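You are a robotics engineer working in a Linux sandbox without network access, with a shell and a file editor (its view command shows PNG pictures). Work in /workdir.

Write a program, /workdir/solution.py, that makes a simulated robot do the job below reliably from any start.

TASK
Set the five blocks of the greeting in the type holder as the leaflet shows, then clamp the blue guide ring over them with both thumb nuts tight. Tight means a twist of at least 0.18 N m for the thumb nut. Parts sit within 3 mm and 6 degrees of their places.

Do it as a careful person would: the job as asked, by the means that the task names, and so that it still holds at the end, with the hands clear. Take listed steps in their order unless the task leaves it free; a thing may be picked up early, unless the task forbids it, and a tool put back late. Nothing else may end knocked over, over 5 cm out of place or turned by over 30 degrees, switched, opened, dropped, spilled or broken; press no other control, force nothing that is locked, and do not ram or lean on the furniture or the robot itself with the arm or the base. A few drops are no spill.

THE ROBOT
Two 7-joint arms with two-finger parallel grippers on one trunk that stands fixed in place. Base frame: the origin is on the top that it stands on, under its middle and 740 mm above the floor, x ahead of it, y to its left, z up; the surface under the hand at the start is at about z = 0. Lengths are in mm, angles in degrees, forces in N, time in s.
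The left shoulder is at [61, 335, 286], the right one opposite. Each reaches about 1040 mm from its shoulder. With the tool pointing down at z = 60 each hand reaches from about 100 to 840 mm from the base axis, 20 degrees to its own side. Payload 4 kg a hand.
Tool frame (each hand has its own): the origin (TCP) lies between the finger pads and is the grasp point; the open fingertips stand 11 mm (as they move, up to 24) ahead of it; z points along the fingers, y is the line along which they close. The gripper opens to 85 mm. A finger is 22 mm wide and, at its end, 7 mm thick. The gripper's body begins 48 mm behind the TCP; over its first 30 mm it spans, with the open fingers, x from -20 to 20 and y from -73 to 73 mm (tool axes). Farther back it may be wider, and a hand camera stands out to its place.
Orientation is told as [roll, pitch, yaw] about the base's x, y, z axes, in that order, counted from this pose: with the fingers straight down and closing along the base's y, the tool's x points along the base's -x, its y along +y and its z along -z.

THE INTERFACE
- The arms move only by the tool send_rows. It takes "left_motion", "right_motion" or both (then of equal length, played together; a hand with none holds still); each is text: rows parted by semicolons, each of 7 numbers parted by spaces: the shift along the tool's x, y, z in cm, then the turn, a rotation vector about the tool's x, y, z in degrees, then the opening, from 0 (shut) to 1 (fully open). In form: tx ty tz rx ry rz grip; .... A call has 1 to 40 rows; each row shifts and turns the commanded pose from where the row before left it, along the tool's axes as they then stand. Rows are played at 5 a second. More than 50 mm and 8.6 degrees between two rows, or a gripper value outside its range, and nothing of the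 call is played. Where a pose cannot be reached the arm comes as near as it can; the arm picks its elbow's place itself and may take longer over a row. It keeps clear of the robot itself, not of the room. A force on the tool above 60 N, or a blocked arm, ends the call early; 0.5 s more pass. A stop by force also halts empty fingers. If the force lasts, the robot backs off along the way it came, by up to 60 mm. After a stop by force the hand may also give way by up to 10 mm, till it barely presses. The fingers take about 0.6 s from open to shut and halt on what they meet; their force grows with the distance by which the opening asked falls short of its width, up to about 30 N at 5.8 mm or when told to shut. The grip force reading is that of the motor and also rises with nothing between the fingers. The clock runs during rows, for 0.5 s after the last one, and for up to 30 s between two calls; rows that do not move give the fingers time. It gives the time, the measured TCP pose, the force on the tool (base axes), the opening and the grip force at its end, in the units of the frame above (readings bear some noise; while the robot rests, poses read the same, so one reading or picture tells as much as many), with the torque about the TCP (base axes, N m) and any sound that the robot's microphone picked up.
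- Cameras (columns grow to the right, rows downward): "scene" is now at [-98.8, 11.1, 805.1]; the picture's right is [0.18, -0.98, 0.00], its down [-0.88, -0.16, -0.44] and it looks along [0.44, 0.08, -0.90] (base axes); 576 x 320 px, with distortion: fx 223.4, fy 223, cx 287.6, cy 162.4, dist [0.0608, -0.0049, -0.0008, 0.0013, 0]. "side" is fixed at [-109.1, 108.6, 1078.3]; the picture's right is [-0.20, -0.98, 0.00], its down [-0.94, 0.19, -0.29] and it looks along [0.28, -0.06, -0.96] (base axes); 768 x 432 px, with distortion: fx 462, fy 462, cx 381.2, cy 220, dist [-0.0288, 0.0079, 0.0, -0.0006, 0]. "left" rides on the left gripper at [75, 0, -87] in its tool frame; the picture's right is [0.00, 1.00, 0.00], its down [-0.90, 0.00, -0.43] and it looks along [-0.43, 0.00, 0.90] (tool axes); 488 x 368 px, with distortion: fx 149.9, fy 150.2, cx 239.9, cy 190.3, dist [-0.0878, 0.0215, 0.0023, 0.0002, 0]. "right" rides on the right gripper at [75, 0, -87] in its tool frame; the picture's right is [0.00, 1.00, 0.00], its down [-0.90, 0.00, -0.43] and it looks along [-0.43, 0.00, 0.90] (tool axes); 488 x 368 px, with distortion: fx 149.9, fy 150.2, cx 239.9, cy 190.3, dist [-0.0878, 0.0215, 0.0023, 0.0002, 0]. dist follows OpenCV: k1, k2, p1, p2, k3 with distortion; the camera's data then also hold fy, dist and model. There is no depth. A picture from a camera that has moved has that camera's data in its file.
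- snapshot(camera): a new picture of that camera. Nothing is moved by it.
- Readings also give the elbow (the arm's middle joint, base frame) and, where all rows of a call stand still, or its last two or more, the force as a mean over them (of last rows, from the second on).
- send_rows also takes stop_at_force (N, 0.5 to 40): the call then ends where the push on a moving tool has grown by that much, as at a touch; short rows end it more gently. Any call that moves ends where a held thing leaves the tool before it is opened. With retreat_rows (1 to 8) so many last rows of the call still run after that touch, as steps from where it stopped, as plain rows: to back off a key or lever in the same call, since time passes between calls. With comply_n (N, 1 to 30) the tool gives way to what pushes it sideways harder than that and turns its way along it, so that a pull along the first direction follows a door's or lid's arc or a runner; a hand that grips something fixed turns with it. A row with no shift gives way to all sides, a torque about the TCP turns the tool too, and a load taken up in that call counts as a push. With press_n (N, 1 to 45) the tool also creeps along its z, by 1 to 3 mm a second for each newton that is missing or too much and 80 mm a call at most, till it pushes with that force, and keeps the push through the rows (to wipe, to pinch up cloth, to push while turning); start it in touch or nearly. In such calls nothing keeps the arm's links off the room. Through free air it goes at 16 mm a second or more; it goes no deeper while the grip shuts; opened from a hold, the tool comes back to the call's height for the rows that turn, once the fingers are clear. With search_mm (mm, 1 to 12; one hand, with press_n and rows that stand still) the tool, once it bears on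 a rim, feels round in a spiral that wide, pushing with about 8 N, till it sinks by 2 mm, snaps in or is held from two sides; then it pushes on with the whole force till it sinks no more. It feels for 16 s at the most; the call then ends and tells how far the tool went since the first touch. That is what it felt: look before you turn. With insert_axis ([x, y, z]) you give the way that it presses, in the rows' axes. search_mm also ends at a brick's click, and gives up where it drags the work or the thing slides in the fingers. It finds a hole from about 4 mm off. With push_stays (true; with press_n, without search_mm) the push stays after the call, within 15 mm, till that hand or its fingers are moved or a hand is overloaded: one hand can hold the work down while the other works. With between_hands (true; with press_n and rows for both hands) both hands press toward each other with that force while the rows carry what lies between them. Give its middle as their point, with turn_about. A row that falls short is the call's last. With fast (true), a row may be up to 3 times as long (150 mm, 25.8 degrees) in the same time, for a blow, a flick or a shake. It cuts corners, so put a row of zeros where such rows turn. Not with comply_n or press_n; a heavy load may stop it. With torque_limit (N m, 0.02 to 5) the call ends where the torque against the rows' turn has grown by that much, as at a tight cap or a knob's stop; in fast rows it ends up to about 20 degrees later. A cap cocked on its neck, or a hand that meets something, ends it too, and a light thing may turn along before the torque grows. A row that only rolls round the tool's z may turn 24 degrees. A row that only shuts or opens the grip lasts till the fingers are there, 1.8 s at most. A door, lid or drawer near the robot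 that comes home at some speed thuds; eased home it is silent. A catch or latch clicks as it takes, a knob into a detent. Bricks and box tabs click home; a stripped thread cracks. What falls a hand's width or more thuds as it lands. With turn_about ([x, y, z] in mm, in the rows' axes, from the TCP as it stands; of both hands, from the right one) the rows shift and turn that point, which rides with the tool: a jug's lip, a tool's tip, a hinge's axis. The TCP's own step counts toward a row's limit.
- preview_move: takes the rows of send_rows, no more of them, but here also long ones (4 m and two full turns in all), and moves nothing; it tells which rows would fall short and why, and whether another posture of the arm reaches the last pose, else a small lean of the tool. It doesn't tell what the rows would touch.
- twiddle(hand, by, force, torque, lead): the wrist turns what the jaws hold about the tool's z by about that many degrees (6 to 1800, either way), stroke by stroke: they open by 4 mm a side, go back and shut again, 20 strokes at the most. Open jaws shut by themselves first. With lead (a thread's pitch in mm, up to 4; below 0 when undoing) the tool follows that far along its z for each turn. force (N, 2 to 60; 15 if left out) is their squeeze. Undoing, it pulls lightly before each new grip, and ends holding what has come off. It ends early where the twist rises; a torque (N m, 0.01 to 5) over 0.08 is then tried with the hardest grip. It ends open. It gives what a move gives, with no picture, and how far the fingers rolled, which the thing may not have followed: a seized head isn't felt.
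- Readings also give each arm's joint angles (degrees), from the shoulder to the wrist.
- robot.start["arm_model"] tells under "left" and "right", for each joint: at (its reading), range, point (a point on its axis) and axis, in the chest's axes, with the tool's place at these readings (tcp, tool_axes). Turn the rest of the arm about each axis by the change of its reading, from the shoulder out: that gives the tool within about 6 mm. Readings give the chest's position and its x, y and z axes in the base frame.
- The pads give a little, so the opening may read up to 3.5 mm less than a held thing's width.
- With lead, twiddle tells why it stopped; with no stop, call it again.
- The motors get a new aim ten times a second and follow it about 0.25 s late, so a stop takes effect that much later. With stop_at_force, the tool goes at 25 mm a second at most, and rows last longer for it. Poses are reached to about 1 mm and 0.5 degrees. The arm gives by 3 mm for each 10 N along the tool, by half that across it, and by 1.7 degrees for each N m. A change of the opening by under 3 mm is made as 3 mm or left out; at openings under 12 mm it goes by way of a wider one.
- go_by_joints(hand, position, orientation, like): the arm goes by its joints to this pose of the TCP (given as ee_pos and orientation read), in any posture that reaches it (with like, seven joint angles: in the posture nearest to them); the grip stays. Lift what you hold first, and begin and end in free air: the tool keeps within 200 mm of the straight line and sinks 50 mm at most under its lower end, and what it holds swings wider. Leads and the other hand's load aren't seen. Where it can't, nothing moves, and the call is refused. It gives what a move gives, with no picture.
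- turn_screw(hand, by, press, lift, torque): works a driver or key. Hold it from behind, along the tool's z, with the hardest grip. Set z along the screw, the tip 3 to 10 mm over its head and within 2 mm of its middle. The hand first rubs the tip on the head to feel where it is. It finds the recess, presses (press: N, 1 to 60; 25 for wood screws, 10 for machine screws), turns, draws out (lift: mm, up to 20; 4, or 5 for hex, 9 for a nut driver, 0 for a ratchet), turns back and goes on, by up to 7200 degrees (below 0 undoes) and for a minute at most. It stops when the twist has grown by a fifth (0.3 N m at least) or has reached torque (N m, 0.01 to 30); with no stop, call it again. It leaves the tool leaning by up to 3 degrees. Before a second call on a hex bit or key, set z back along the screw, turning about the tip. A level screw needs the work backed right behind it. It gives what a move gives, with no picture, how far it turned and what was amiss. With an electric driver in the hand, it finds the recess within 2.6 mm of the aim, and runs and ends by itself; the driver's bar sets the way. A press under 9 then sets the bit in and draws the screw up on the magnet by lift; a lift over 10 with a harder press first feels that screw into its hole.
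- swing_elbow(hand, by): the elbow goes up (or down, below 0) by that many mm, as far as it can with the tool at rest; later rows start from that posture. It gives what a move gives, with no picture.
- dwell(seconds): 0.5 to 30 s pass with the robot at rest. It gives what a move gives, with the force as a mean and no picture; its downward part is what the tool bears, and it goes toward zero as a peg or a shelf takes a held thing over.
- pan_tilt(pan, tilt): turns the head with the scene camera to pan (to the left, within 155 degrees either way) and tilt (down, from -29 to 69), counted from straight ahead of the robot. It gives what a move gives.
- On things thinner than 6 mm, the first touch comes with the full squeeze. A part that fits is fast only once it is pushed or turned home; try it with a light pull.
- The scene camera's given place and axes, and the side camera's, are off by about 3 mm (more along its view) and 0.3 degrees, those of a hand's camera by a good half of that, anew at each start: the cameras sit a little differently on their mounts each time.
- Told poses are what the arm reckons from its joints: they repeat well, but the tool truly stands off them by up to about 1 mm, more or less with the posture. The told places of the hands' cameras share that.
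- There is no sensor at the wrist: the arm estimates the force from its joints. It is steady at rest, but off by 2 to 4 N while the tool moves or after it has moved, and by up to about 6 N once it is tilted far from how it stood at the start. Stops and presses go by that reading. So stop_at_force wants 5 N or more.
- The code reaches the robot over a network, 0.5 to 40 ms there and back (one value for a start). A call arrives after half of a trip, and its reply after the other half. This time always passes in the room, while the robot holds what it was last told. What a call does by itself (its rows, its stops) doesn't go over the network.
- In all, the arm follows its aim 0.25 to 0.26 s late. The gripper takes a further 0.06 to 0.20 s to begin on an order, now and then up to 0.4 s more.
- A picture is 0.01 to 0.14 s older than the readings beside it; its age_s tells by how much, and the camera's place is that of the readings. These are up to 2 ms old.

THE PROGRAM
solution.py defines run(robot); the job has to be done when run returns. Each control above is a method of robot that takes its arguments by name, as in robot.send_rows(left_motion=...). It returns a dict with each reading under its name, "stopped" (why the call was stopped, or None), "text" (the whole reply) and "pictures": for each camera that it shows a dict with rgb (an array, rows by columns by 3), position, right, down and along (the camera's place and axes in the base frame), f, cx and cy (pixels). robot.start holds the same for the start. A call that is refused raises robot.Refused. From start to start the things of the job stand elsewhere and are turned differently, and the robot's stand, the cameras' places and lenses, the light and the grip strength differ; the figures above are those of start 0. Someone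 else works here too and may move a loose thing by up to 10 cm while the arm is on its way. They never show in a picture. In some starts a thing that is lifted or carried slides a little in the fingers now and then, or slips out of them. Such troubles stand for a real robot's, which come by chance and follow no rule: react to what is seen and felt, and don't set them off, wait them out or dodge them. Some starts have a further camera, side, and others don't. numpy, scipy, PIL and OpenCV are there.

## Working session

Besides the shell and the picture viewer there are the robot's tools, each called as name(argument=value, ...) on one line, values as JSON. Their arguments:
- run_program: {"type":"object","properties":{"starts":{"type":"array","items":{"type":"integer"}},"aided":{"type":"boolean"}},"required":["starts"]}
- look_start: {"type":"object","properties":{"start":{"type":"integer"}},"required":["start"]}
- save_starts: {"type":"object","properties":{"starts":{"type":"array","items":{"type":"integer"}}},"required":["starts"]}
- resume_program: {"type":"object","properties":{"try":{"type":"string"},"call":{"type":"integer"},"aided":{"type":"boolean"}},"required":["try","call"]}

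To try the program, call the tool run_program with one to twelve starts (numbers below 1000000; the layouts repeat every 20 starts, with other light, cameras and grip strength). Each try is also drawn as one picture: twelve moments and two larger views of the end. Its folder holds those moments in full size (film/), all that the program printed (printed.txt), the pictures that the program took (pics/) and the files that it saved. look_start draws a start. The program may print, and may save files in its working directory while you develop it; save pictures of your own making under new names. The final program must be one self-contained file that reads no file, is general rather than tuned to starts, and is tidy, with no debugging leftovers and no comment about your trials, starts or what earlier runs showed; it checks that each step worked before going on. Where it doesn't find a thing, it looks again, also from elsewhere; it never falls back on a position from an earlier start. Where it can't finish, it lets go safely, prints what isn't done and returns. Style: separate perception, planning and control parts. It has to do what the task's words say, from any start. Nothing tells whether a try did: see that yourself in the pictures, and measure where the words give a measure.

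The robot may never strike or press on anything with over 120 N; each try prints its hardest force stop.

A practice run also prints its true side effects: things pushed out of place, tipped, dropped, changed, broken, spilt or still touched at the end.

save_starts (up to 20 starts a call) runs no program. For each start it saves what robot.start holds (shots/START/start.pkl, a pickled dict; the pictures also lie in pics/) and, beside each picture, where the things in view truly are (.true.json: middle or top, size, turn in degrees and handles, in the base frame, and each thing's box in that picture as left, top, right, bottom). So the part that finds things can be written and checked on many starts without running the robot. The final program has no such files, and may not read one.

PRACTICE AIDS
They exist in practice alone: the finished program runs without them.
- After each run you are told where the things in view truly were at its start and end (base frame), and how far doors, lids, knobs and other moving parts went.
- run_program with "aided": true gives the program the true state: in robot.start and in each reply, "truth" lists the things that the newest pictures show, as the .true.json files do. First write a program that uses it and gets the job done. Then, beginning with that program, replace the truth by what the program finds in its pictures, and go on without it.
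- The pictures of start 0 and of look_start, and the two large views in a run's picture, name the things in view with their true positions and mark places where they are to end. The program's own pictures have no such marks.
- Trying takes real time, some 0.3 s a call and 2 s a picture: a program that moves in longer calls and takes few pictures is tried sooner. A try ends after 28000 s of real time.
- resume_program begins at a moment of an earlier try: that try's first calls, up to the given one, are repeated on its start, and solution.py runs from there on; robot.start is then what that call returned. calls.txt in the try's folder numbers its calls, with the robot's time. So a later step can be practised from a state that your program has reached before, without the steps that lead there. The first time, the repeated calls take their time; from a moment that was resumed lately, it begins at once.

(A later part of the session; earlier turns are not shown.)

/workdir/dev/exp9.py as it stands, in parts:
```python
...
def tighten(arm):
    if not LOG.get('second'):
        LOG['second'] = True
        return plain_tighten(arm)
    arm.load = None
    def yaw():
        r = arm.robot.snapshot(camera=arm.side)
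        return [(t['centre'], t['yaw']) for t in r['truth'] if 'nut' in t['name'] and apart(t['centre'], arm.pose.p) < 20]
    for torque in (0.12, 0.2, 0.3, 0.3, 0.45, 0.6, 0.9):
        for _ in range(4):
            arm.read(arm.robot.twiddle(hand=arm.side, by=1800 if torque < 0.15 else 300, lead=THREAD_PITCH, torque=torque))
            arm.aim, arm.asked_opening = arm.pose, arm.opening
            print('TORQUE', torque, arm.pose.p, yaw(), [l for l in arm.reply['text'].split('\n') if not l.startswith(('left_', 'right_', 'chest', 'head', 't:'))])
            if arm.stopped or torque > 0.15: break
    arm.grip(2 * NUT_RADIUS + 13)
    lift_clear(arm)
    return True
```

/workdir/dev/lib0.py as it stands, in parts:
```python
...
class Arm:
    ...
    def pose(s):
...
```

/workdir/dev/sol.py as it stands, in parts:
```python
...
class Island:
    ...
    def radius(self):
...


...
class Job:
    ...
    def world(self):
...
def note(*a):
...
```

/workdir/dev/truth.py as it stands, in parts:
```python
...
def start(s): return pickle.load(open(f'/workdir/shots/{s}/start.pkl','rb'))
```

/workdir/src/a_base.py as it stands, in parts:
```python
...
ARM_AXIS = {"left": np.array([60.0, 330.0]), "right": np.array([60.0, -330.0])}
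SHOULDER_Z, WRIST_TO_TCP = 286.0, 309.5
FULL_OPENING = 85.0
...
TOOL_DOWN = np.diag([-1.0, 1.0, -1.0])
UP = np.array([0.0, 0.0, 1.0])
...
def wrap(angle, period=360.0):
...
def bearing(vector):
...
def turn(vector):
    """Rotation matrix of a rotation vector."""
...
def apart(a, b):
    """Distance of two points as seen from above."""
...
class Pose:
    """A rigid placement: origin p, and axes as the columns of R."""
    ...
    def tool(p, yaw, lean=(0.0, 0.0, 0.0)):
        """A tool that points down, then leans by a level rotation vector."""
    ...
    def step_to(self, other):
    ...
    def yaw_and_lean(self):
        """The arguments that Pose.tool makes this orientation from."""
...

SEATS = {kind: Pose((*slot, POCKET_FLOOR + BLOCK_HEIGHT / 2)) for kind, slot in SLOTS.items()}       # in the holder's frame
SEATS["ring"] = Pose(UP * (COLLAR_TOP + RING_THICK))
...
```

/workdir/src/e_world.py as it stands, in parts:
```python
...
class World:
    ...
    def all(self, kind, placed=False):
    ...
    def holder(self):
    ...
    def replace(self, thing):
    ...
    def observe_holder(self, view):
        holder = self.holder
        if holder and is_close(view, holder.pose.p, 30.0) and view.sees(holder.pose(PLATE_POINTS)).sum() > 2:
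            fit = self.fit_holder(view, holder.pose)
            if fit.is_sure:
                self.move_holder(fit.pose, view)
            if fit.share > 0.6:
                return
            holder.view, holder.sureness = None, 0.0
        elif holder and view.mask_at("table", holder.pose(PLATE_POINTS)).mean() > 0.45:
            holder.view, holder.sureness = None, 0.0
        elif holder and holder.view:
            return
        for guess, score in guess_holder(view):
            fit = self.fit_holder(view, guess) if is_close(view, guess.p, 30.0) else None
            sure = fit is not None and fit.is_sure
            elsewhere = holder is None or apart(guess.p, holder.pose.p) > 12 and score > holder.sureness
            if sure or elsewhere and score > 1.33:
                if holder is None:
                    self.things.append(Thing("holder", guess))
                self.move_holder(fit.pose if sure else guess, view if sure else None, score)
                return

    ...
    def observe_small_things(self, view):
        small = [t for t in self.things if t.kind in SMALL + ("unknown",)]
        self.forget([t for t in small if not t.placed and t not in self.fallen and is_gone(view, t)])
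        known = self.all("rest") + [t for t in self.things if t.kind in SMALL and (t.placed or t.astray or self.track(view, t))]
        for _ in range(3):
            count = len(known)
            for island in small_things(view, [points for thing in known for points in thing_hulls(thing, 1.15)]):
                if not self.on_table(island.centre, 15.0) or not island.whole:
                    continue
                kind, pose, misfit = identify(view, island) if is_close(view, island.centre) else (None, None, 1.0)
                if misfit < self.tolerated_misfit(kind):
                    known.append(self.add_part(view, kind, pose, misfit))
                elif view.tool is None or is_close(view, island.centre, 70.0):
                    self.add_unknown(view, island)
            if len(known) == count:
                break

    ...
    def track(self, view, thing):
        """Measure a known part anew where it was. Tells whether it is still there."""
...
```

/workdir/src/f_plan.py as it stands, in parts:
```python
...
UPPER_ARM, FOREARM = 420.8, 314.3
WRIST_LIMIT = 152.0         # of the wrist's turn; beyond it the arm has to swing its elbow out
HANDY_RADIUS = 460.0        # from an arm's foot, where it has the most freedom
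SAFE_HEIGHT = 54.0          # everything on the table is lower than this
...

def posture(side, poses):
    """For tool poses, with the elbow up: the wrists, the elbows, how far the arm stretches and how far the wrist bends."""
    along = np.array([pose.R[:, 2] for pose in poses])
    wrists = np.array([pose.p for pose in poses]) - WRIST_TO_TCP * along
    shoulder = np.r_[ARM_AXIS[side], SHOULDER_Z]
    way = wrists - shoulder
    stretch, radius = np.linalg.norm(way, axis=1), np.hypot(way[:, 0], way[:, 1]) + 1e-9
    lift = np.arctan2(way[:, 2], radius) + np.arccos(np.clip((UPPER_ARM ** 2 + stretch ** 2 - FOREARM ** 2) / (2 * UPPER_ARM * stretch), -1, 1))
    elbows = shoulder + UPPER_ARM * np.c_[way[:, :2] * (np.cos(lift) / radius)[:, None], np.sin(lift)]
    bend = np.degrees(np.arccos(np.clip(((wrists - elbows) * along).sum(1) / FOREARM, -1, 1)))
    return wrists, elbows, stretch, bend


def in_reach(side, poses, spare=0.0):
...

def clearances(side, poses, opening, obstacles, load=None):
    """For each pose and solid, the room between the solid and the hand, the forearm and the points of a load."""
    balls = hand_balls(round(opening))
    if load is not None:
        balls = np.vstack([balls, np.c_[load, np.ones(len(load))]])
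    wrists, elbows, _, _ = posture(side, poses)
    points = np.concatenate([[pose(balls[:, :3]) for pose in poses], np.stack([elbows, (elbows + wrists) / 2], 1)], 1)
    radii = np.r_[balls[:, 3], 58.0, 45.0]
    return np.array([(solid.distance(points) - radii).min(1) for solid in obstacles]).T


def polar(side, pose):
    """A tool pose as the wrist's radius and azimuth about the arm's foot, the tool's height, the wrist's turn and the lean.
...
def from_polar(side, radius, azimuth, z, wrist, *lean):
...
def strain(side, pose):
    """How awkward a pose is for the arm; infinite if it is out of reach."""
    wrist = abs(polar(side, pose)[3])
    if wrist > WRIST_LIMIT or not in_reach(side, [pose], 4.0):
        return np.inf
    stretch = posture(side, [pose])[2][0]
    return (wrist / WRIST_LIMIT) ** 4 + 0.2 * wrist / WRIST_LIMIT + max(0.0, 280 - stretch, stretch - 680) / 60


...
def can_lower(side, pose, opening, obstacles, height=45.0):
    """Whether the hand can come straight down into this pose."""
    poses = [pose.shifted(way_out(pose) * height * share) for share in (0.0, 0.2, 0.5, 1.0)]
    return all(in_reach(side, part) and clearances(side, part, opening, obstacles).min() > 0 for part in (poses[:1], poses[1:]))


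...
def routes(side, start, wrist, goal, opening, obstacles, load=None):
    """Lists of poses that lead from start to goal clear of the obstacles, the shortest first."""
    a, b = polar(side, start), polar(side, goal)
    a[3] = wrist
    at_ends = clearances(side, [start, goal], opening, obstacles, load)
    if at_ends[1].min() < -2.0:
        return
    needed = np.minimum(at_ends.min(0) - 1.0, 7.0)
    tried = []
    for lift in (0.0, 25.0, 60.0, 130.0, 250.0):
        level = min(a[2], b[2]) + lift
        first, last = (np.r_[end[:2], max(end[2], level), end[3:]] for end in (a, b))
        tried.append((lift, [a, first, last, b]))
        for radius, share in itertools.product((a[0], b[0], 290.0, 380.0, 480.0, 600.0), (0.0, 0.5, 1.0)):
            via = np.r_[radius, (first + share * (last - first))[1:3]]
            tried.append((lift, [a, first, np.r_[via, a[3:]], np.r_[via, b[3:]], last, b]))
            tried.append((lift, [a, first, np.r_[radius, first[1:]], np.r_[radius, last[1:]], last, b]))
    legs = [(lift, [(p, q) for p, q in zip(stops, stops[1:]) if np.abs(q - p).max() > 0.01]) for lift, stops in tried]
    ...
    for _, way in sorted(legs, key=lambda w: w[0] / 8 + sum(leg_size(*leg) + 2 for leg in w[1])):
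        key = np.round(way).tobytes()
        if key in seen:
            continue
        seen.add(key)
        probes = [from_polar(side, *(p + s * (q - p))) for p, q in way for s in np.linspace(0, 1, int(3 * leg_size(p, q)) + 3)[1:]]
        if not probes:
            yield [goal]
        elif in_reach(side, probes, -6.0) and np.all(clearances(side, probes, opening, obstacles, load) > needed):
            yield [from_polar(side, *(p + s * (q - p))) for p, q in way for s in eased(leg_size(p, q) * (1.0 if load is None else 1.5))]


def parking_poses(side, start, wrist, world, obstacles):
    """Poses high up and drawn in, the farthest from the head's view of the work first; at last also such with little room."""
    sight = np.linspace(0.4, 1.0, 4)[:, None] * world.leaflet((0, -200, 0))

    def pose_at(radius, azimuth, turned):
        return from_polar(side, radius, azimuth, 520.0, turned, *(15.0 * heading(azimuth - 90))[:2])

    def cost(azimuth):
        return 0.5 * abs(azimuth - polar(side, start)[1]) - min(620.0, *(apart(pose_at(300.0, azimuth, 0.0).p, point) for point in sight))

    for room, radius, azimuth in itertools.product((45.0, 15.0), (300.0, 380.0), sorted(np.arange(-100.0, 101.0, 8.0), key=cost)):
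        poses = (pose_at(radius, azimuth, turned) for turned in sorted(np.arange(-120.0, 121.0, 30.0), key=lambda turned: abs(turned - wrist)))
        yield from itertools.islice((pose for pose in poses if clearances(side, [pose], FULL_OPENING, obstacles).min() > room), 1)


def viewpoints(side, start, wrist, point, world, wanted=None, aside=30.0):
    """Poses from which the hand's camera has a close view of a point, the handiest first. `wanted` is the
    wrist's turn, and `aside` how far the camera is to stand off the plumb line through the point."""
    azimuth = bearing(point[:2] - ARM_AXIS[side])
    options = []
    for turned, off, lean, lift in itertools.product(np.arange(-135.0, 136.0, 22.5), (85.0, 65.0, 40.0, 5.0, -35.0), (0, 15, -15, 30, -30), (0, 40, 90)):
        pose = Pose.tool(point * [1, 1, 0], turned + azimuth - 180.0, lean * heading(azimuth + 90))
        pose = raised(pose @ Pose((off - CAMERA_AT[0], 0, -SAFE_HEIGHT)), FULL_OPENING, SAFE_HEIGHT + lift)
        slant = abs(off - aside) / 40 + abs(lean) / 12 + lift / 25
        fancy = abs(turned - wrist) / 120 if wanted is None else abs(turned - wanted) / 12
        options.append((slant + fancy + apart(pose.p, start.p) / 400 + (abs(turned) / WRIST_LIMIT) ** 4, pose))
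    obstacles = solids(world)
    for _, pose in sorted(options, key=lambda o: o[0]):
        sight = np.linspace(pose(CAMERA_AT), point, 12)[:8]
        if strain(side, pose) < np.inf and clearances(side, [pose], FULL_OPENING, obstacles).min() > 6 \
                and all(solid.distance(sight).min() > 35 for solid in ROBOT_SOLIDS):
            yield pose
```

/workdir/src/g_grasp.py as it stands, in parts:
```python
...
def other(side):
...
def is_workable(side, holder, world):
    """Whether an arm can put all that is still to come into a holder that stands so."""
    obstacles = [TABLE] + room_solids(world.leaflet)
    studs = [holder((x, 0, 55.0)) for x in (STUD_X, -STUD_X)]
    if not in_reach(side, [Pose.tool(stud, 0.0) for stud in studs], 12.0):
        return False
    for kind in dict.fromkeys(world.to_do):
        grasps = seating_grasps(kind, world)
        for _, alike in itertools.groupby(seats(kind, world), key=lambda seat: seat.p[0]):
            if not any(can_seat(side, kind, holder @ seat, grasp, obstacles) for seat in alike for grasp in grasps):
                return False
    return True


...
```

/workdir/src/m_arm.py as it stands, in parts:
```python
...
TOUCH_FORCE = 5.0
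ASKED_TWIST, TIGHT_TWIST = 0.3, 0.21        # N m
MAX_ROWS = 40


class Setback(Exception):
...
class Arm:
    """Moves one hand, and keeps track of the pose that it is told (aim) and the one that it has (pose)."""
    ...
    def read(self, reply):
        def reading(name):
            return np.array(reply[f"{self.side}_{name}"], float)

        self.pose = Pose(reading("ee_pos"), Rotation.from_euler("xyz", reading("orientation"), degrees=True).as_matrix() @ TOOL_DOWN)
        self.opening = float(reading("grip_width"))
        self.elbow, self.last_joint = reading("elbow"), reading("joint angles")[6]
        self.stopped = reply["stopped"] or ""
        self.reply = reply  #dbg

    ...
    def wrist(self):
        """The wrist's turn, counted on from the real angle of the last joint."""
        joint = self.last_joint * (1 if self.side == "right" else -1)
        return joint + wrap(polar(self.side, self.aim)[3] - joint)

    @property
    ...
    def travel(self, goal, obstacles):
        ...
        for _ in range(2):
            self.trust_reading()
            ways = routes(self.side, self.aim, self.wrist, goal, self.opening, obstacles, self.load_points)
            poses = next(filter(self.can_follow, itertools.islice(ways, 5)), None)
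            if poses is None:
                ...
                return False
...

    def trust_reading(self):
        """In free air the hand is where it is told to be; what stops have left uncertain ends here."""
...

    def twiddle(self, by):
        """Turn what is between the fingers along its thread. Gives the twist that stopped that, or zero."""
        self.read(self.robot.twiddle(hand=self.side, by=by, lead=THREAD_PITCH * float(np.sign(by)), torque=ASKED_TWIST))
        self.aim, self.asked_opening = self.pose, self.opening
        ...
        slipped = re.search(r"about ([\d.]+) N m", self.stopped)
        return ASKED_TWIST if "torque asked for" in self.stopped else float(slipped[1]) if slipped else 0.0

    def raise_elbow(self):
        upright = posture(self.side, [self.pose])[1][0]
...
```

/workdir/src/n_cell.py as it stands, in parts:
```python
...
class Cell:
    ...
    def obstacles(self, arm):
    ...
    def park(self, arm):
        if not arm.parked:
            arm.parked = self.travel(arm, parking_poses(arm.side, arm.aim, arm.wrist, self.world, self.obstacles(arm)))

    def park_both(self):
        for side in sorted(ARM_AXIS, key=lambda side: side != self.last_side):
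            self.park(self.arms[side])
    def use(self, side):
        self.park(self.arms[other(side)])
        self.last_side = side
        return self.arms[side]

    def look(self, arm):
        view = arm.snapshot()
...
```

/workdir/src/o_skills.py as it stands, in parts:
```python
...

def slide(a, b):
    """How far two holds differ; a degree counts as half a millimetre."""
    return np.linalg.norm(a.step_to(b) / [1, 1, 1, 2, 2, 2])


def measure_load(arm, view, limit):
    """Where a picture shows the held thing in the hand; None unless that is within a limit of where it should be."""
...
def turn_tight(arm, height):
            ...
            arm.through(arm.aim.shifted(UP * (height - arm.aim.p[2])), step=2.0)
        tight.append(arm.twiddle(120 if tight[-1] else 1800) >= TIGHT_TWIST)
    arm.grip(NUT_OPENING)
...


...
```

```bash
cd /workdir && python3 - <<'EOF'
def sub(path, old, new):
    s=open(path).read()
    assert s.count(old)==1, (path, old, s.count(old))
    open(path,'w').write(s.replace(old,new))
def between(path, a, b, new):
    s=open(path).read(); i=s.index(a); j=s.index(b,i)
    open(path,'w').write(s[:i]+new+s[j:])

between('src/f_plan.py','def posture(side, poses):','def clearances(','''class Posture:
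    """How an arm stands with its elbow up, for each of some tool poses."""

    def __init__(self, side, poses):
        self.axes = np.array([pose.R for pose in poses])
        self.wrists = np.array([pose.p for pose in poses]) - WRIST_TO_TCP * self.axes[..., 2]
        shoulder = np.r_[ARM_AXIS[side], SHOULDER_Z]
        way = self.wrists - shoulder
        self.stretch, self.radius = np.linalg.norm(way, axis=1), np.hypot(way[:, 0], way[:, 1]) + 1e-9
        self.outward = way * [1, 1, 0] / self.radius[:, None]
        spread = np.arccos(np.clip((UPPER_ARM ** 2 + self.stretch ** 2 - FOREARM ** 2) / (2 * UPPER_ARM * self.stretch), -1, 1))
        slant = np.arctan2(self.radius, way[:, 2]) - spread
        self.elbows = shoulder + UPPER_ARM * (self.outward * np.sin(slant)[:, None] + np.outer(np.cos(slant), UP))
        self.slant = np.degrees(slant)

    @cached_property
    def wrist_angles(self):
        """The last three joints, as the right arm counts them: the forearm's roll, the wrist's bend and the wrist's turn."""
        def angle(a, b, axis):
            return np.degrees(np.arctan2((np.cross(a, b) * axis).sum(1), (a * b).sum(1)))

        forearm, along = (self.wrists - self.elbows) / FOREARM, self.axes[..., 2]
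        hinge = np.cross(forearm, along)
        bend = np.degrees(np.arccos(np.clip((forearm * along).sum(1), -1, 1)))
        return angle(np.cross(UP, self.outward), hinge, -forearm), bend, angle(hinge, -self.axes[..., 1], -along)

    def is_possible(self, spare=0.0, least_slant=LEAST_SLANT):
        roll, bend, _ = self.wrist_angles
        return bool(np.all((self.stretch > 246 + spare) & (self.stretch < 724 - spare) & (self.radius > 150) & (self.slant > least_slant)
                           & (bend > 8) & (bend < 112) & (np.abs(roll) < 110)))


''')
sub('src/f_plan.py','''HANDY_RADIUS = 460.0 ''','''LEAST_SLANT = 9.0           # of the upper arm; where it stands upright, the shoulder may turn over
HANDY_RADIUS = 460.0 ''')
sub('src/f_plan.py','''    wrists, elbows, _, _ = posture(side, poses)
    points = np.concatenate([[pose(balls[:, :3]) for pose in poses], np.stack([elbows, (elbows + wrists) / 2], 1)], 1)''',
'''    arm = Posture(side, poses)
    points = np.concatenate([[pose(balls[:, :3]) for pose in poses], np.stack([arm.elbows, (arm.elbows + arm.wrists) / 2], 1)], 1)''')
sub('src/f_plan.py','''    wrist = abs(polar(side, pose)[3])
    if wrist > WRIST_LIMIT or not in_reach(side, [pose], 4.0):
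        return np.inf
    stretch = posture(side, [pose])[2][0]
''','''    arm = Posture(side, [pose])
    wrist, stretch = abs(arm.wrist_angles[2][0]), arm.stretch[0]
    if wrist > WRIST_LIMIT or not arm.is_possible(4.0) or abs(polar(side, pose)[3] - arm.wrist_angles[2][0]) > 90:
        return np.inf
''')
sub('src/f_plan.py','''all(in_reach(side, part) and''','''all(Posture(side, part).is_possible() and''')
sub('src/f_plan.py','''    needed = np.minimum(at_ends.min(0) - 1.0, 7.0)
''','''    needed = np.minimum(at_ends.min(0) - 1.0, 7.0)
    least_slant = min(LEAST_SLANT, *Posture(side, [start, goal]).slant) - 1.0
''')
sub('src/f_plan.py','''elif in_reach(side, probes, -6.0) and''','''elif Posture(side, probes).is_possible(-6.0, least_slant) and''')
between('src/f_plan.py','def parking_poses','def viewpoints','''def parking_poses(side, start, wrist, world, obstacles):
    """Poses high up, the farthest from the head's view of the work first; at last also such with little room."""
    sight = np.linspace(0.4, 1.0, 4)[:, None] * world.leaflet((0, -200, 0))

    def pose_at(azimuth, turned):
        return from_polar(side, 385.0, azimuth, 470.0, turned, 0.0, 0.0)

    def cost(azimuth):
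        return 0.5 * abs(azimuth - polar(side, start)[1]) - min(620.0, *(apart(pose_at(azimuth, 0.0).p, point) for point in sight))

    for room, azimuth in itertools.product((45.0, 15.0), sorted(np.arange(-100.0, 101.0, 8.0), key=cost)):
        poses = (pose_at(azimuth, turned) for turned in sorted(np.arange(-120.0, 121.0, 30.0), key=lambda turned: abs(turned - wrist)))
        yield from itertools.islice((pose for pose in poses if clearances(side, [pose], FULL_OPENING, obstacles).min() > room), 1)


''')
sub('src/g_grasp.py','''    if not in_reach(side, [Pose.tool(stud, 0.0) for stud in studs], 12.0):''','''    if not Posture(side, [Pose.tool(stud, 0.0) for stud in studs]).is_possible(12.0):''')

sub('src/m_arm.py','''        self.elbow, self.last_joint = reading("elbow"), reading("joint angles")[6]''','''        self.elbow, self.joints = reading("elbow"), reading("joint angles") * JOINT_SIGNS[self.side]''')
sub('src/m_arm.py','''        joint = self.last_joint * (1 if self.side == "right" else -1)
        return joint + wrap(polar(self.side, self.aim)[3] - joint)
''','''        turned = self.joints[6] + self.joints[4] * np.cos(np.radians(self.joints[5]))
        return turned + wrap(polar(self.side, self.aim)[3] - turned)

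    @property
    def is_turned_over(self):
        """Whether the shoulder is in a posture from which the elbow cannot come straight up."""
        return self.joints[1] < 0 or abs(self.joints[2]) > 110
''')
sub('src/m_arm.py','''MAX_ROWS = 40
''','''MAX_ROWS = 40
JOINT_SIGNS = {"right": np.ones(7), "left": np.array([-1.0, 1.0, -1.0, 1.0, -1.0, 1.0, -1.0])}
''')
between('src/m_arm.py','    def raise_elbow(self):','\n\n\n' if False else 'self.trust_reading()\n' if False else '            self.trust_reading()\n','''    def straighten(self):
        """High above the table: go by the joints into the posture with the elbow up."""
        arm, (yaw, lean) = Posture(self.side, [self.aim]), self.aim.yaw_and_lean()
        joints = np.r_[bearing(arm.outward[0]), arm.slant, 0.0, self.joints[3], np.ravel(arm.wrist_angles)] * JOINT_SIGNS[self.side]
        orientation = Rotation.from_matrix(self.aim.R @ TOOL_DOWN).as_euler("xyz", degrees=True)
        self.read(self.robot.go_by_joints(hand=self.side, position=self.aim.p.tolist(), orientation=orientation.tolist(), like=joints.tolist()))
        note("straightened", joints.round(), self.joints)  #dbg
        self.trust_reading()

    def raise_elbow(self):
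        upright = Posture(self.side, [self.pose]).elbows[0]
        if np.linalg.norm(upright - self.elbow) > 110 and upright[2] - self.elbow[2] > 12:
            self.read(self.robot.swing_elbow(hand=self.side, by=float(min(upright[2] - self.elbow[2], 400.0))))
            note("elbow", upright.round(), self.elbow, self.joints)  #dbg
''')
sub('src/m_arm.py','''        arm, (yaw, lean) = Posture(self.side, [self.aim]), self.aim.yaw_and_lean()
''','''        arm = Posture(self.side, [self.aim])
''')
sub('src/n_cell.py','''self.world, self.obstacles(arm)))
''','''self.world, self.obstacles(arm)))
            if arm.parked and arm.is_turned_over:
                arm.straighten()
''')
sub('src/n_cell.py','''        self.park(self.arms[other(side)])
        self.last_side = side
''','''        self.park(self.arms[other(side)])
        if self.arms[side].is_turned_over and not self.arms[side].load:
            self.park(self.arms[side])
        self.last_side = side
''')

# holder confirmed by a poor view
sub('src/e_world.py','''            if fit.share > 0.6:
                return
''','''            if fit.share > 0.6 or fit.share > 0.4 and slide(fit.pose, holder.pose) < 1.5:
                return
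''')
sub('src/o_skills.py','''def slide(a, b):
    """How far two holds differ; a degree counts as half a millimetre."""
    return np.linalg.norm(a.step_to(b) / [1, 1, 1, 2, 2, 2])


''','')
sub('src/a_base.py','''SEATS = {kind''','''def slide(a, b):
    """How far two poses differ; a degree counts as half a millimetre."""
    return np.linalg.norm(a.step_to(b) / [1, 1, 1, 2, 2, 2])


SEATS = {kind''')
# fallen things don't mask themselves
sub('src/e_world.py','''(t.placed or t.astray or self.track(view, t))''','''(t.placed or (t.view if t.astray else self.track(view, t)))''')
# twist
sub('src/m_arm.py','ASKED_TWIST, TIGHT_TWIST = 0.3, 0.21        # N m','FULL_TWIST, TEST_TWIST, TIGHT_TWIST = 0.3, 0.25, 0.21       # N m')
sub('src/m_arm.py','def twiddle(self, by):','def twiddle(self, by, torque=FULL_TWIST):')
sub('src/m_arm.py','torque=ASKED_TWIST))','torque=torque))')
sub('src/m_arm.py','return ASKED_TWIST if','return torque if')
sub('src/o_skills.py','''        tight.append(arm.twiddle(120 if tight[-1] else 1800) >= TIGHT_TWIST)''','''        torque = TEST_TWIST if any(tight) or len(tight) > 3 else FULL_TWIST
        tight.append(arm.twiddle(120 if tight[-1] else 1800, torque) >= TIGHT_TWIST)''')
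EOF
tail -22 src/m_arm.py; ./build.sh dev && cat > dev/t25.py <<'EOF'
from t7 import *
# the posture model against the real joints, for starts whose elbow is up
for s in range(20):
    S=start(s)
    class R:
        Refused=Exception; start=S
    for side in ARM_AXIS:
        a=Arm(R,side); P=Posture(side,[a.pose])
        if abs(a.joints[2])<15 or s in (0,13,18): print(s,side,a.joints.round(),P.slant.round(),np.ravel(P.wrist_angles).round(), 'wrist', round(a.wrist), round(polar(side,a.pose)[3]))
EOF
python3 dev/t25.py; python3 dev/t22.py | cut -c1-170
```

```text
        self.aim, self.asked_opening = self.pose, self.opening
        note("twiddle", self.pose.p, self.opening, self.reply["t"], [line for line in self.reply["text"].split("\n") if "rolled" in line or "strokes" in line])  #dbg
        slipped = re.search(r"about ([\d.]+) N m", self.stopped)
        return torque if "torque asked for" in self.stopped else float(slipped[1]) if slipped else 0.0

    def straighten(self):
        """High above the table: go by the joints into the posture with the elbow up."""
        arm = Posture(self.side, [self.aim])
        joints = np.r_[bearing(arm.outward[0]), arm.slant, 0.0, self.joints[3], np.ravel(arm.wrist_angles)] * JOINT_SIGNS[self.side]
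        orientation = Rotation.from_matrix(self.aim.R @ TOOL_DOWN).as_euler("xyz", degrees=True)
        self.read(self.robot.go_by_joints(hand=self.side, position=self.aim.p.tolist(), orientation=orientation.tolist(), like=joints.tolist()))
        note("straightened", joints.round(), self.joints)  #dbg
        self.trust_reading()

    def raise_elbow(self):
        upright = Posture(self.side, [self.pose]).elbows[0]
        if np.linalg.norm(upright - self.elbow) > 110 and upright[2] - self.elbow[2] > 12:
            self.read(self.robot.swing_elbow(hand=self.side, by=float(min(upright[2] - self.elbow[2], 400.0))))
            note("elbow", upright.round(), self.elbow, self.joints)  #dbg
            self.trust_reading()


0 left [-14.  31. -52.  79.  24.  82. 143.] [25.] [  0.  77. 164.] wrist 164 164
0 right [ 38.  18.  -6.  89.   2.  73. 135.] [18.] [ -0.  73. 137.] wrist 137 137
1 right [ 52.  23.   5.  76.  -2.  81. 133.] [23.] [ -0.  81. 131.] wrist 131 131
3 right [ 50.  24.   0.  67.  -0.  88. 130.] [25.] [  0.  88. 130.] wrist 130 130
4 right [ 52.  28.   0.  73.  -0.  79. 128.] [28.] [ -0.  79. 128.] wrist 128 128
5 right [ 49.  25.  -1.  70.   1.  85. 129.] [25.] [  0.  85. 130.] wrist 130 130
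7 right [ 51.  26.   0.  73.  -0.  81. 130.] [26.] [  0.  81. 129.] wrist 129 129
8 right [ 53.  27.   2.  64.  -1.  89. 128.] [27.] [  0.  89. 128.] wrist 128 128
9 right [ 50.  25.   1.  77.  -0.  78. 131.] [25.] [  0.  78. 130.] wrist 130 130
10 right [ 52.  23.   6.  74.  -2.  83. 134.] [23.] [ -0.  83. 131.] wrist 131 131
11 right [ 48.  23.   0.  78.  -0.  79. 132.] [23.] [  0.  79. 132.] wrist 132 132
12 right [ 52.  27.   0.  75.  -0.  78. 129.] [27.] [ -0.  78. 129.] wrist 129 129
13 left [  53.   33.  103.   98.  -32.   90. -128.] [1.] [  -0.   79. -169.] wrist -169 -169
13 right [ 23.  28. -20.  81.  10.  73. 137.] [26.] [  0.  72. 145.] wrist 145 145
14 left [ -42.   27.   12.   82.   -6.   71. -126.] [27.] [  -0.   71. -130.] wrist -130 -130
15 right [ 46.  22.  -0.  83.   0.  74. 133.] [22.] [  0.  74. 133.] wrist 133 133
16 right [ 46.  23.  -1.  87.   1.  70. 133.] [23.] [  0.  70. 133.] wrist 133 133
17 right [ 52.  27.   0.  68.   0.  85. 128.] [27.] [  0.  85. 128.] wrist 128 128
18 left [ -25.   13.   18.   86.   -4.   82. -137.] [12.] [   0.   82. -141.] wrist -141 -141
18 right [113. -32.  68. 104.  30.  90. 132.] [-1.] [  0.  79. 172.] wrist 172 172
19 right [ 51.  28.   0.  80.  -0.  72. 129.] [28.] [  0.  72. 129.] wrist 129 129
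 0  | left [526. 465. 289.] cl 75 n  40 first ok 0 [337. 597. 470.] | right [374. -34. 283.] cl 193 n  49 first ok 0 [ 253. -663.  470.]
 1  | left [356. 517. 340.] cl 225 n  35 first ok 0 [100. 713. 470.] | right [375.  30. 315.] cl 160 n  18 first ok 0 [ 400. -149.  470.]
 2  | left [540.  66. 326.] cl 64 n  49 first ok 0 [297. 633. 470.] | right [ 503. -291.  293.] cl 70 n  49 first ok 0 [ 297. -633.  470.]
 3  | left [497. 553. 285.] cl 285 n  34 first ok 0 [ -7. 709. 470.] | right [373.  46. 350.] cl 137 n  16 first ok 0 [ 371. -104.  470.]
 4  | left [436. 530. 265.] cl 278 n  32 first ok 0 [ -7. 709. 470.] | right [370.  69. 289.] cl 68 n  13 first ok 0 [337. -63. 470.]
 5  | left [439. 611. 253.] cl 286 n  34 first ok 0 [ -7. 709. 470.] | right [374.  47. 328.] cl 181 n  18 first ok 0 [ 400. -149.  470.]
 6  | left [446. 112. 322.] cl 194 n  49 first ok 0 [371. 556. 470.] | right [ 466. -281.  333.] cl 185 n  49 first ok 0 [ 153. -704.  470.]
 7  | left [400. 555. 348.] cl 283 n  34 first ok 0 [ -7. 709. 470.] | right [372.  53. 306.] cl 105 n  14 first ok 0 [337. -63. 470.]
 8  | left [404. 494. 335.] cl 246 n  32 first ok 0 [ 47. 715. 470.] | right [370.  72. 346.] cl 178 n  18 first ok 0 [ 400. -149.  470.]
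 9  | left [354. 514. 350.] cl 227 n  35 first ok 0 [ -7. 709. 470.] | right [374.  39. 293.] cl 184 n  49 first ok 0 [ 422. -462.  470.]
10  | left [424. 631. 328.] cl 287 n  34 first ok 0 [ -7. 709. 470.] | right [375.  29. 325.] cl 169 n  18 first ok 0 [ 400. -149.  470.]
11  | left [420. 466. 335.] cl 247 n  36 first ok 0 [ -7. 709. 470.] | right [375.  22. 306.] cl 46 n  11 first ok 0 [253.   3. 470.]
12  | left [445. 509. 304.] cl 280 n  32 first ok 0 [ -7. 709. 470.] | right [372.  62. 285.] cl 120 n  15 first ok 0 [ 371. -104.  470.]
13  | left [374. 268. 338.] cl 185 n  45 first ok 0 [153. 704. 470.] | right [458. -51. 257.] cl 30 n  17 first ok 0 [ 400. -149.  470.]
14  | left [374. -41. 251.] cl 37 n  10 first ok 0 [204. -27. 470.] | right [ 436. -451.  295.] cl 244 n  35 first ok 0 [  -7. -709.  470.]
15  | left [417. 468. 263.] cl 230 n  36 first ok 0 [ -7. 709. 470.] | right [376.   8. 281.] cl 88 n  16 first ok 0 [ 371. -104.  470.]
16  | left [401. 601. 350.] cl 291 n  37 first ok 0 [ -7. 709. 470.] | right [377.   5. 257.] cl 25 n  14 first ok 0 [337. -63. 470.]
17  | left [458. 516. 284.] cl 289 n  32 first ok 0 [ -7. 709. 470.] | right [370.  69. 323.] cl 111 n  14 first ok 0 [337. -63. 470.]
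18  | left [368.  79. 344.] cl 196 n  49 first ok 0 [297. 633. 470.] | right [ 357. -289.  337.] cl 166 n  42 first ok 0 [ 297. -633.  470.]
19  | left [467. 568. 255.] cl 286 n  34 first ok 0 [ -7. 709. 470.] | right [371.  60. 248.] cl 148 n  17 first ok 0 [ 400. -149.  470.]
```

```bash
cd /workdir && ls && wc -l src/* && cat build.sh && ls runs 2>/dev/null | tail -5
```

```text
__pycache__
backup
build.sh
dev
pics
runs
shots
solution.py
src
start0
   215 src/a_base.py
   345 src/b_view.py
   300 src/c_block.py
   151 src/d_scene.py
   194 src/d_stray.py
   367 src/e_world.py
   227 src/f_plan.py
   312 src/g_grasp.py
   198 src/m_arm.py
   175 src/n_cell.py
   311 src/o_skills.py
   214 src/z_job.py
  3009 total
#!/bin/bash
# usage: build.sh            the final file
#        build.sh dev [exp]  with logging, and an experiment's run() at the end
if [ "$1" = dev ]; then shift; cat src/[a-z]_*.py dev/dbg.py "$@" > solution.py; else cat src/[a-z]_*.py | grep -v '#dbg$' > solution.py; fi
cat src/[a-z]_*.py dev/dbg.py > dev/sol.py
python3 -m py_compile solution.py
019_start12
019_start13
019_start14
019_start16
020_start14
```

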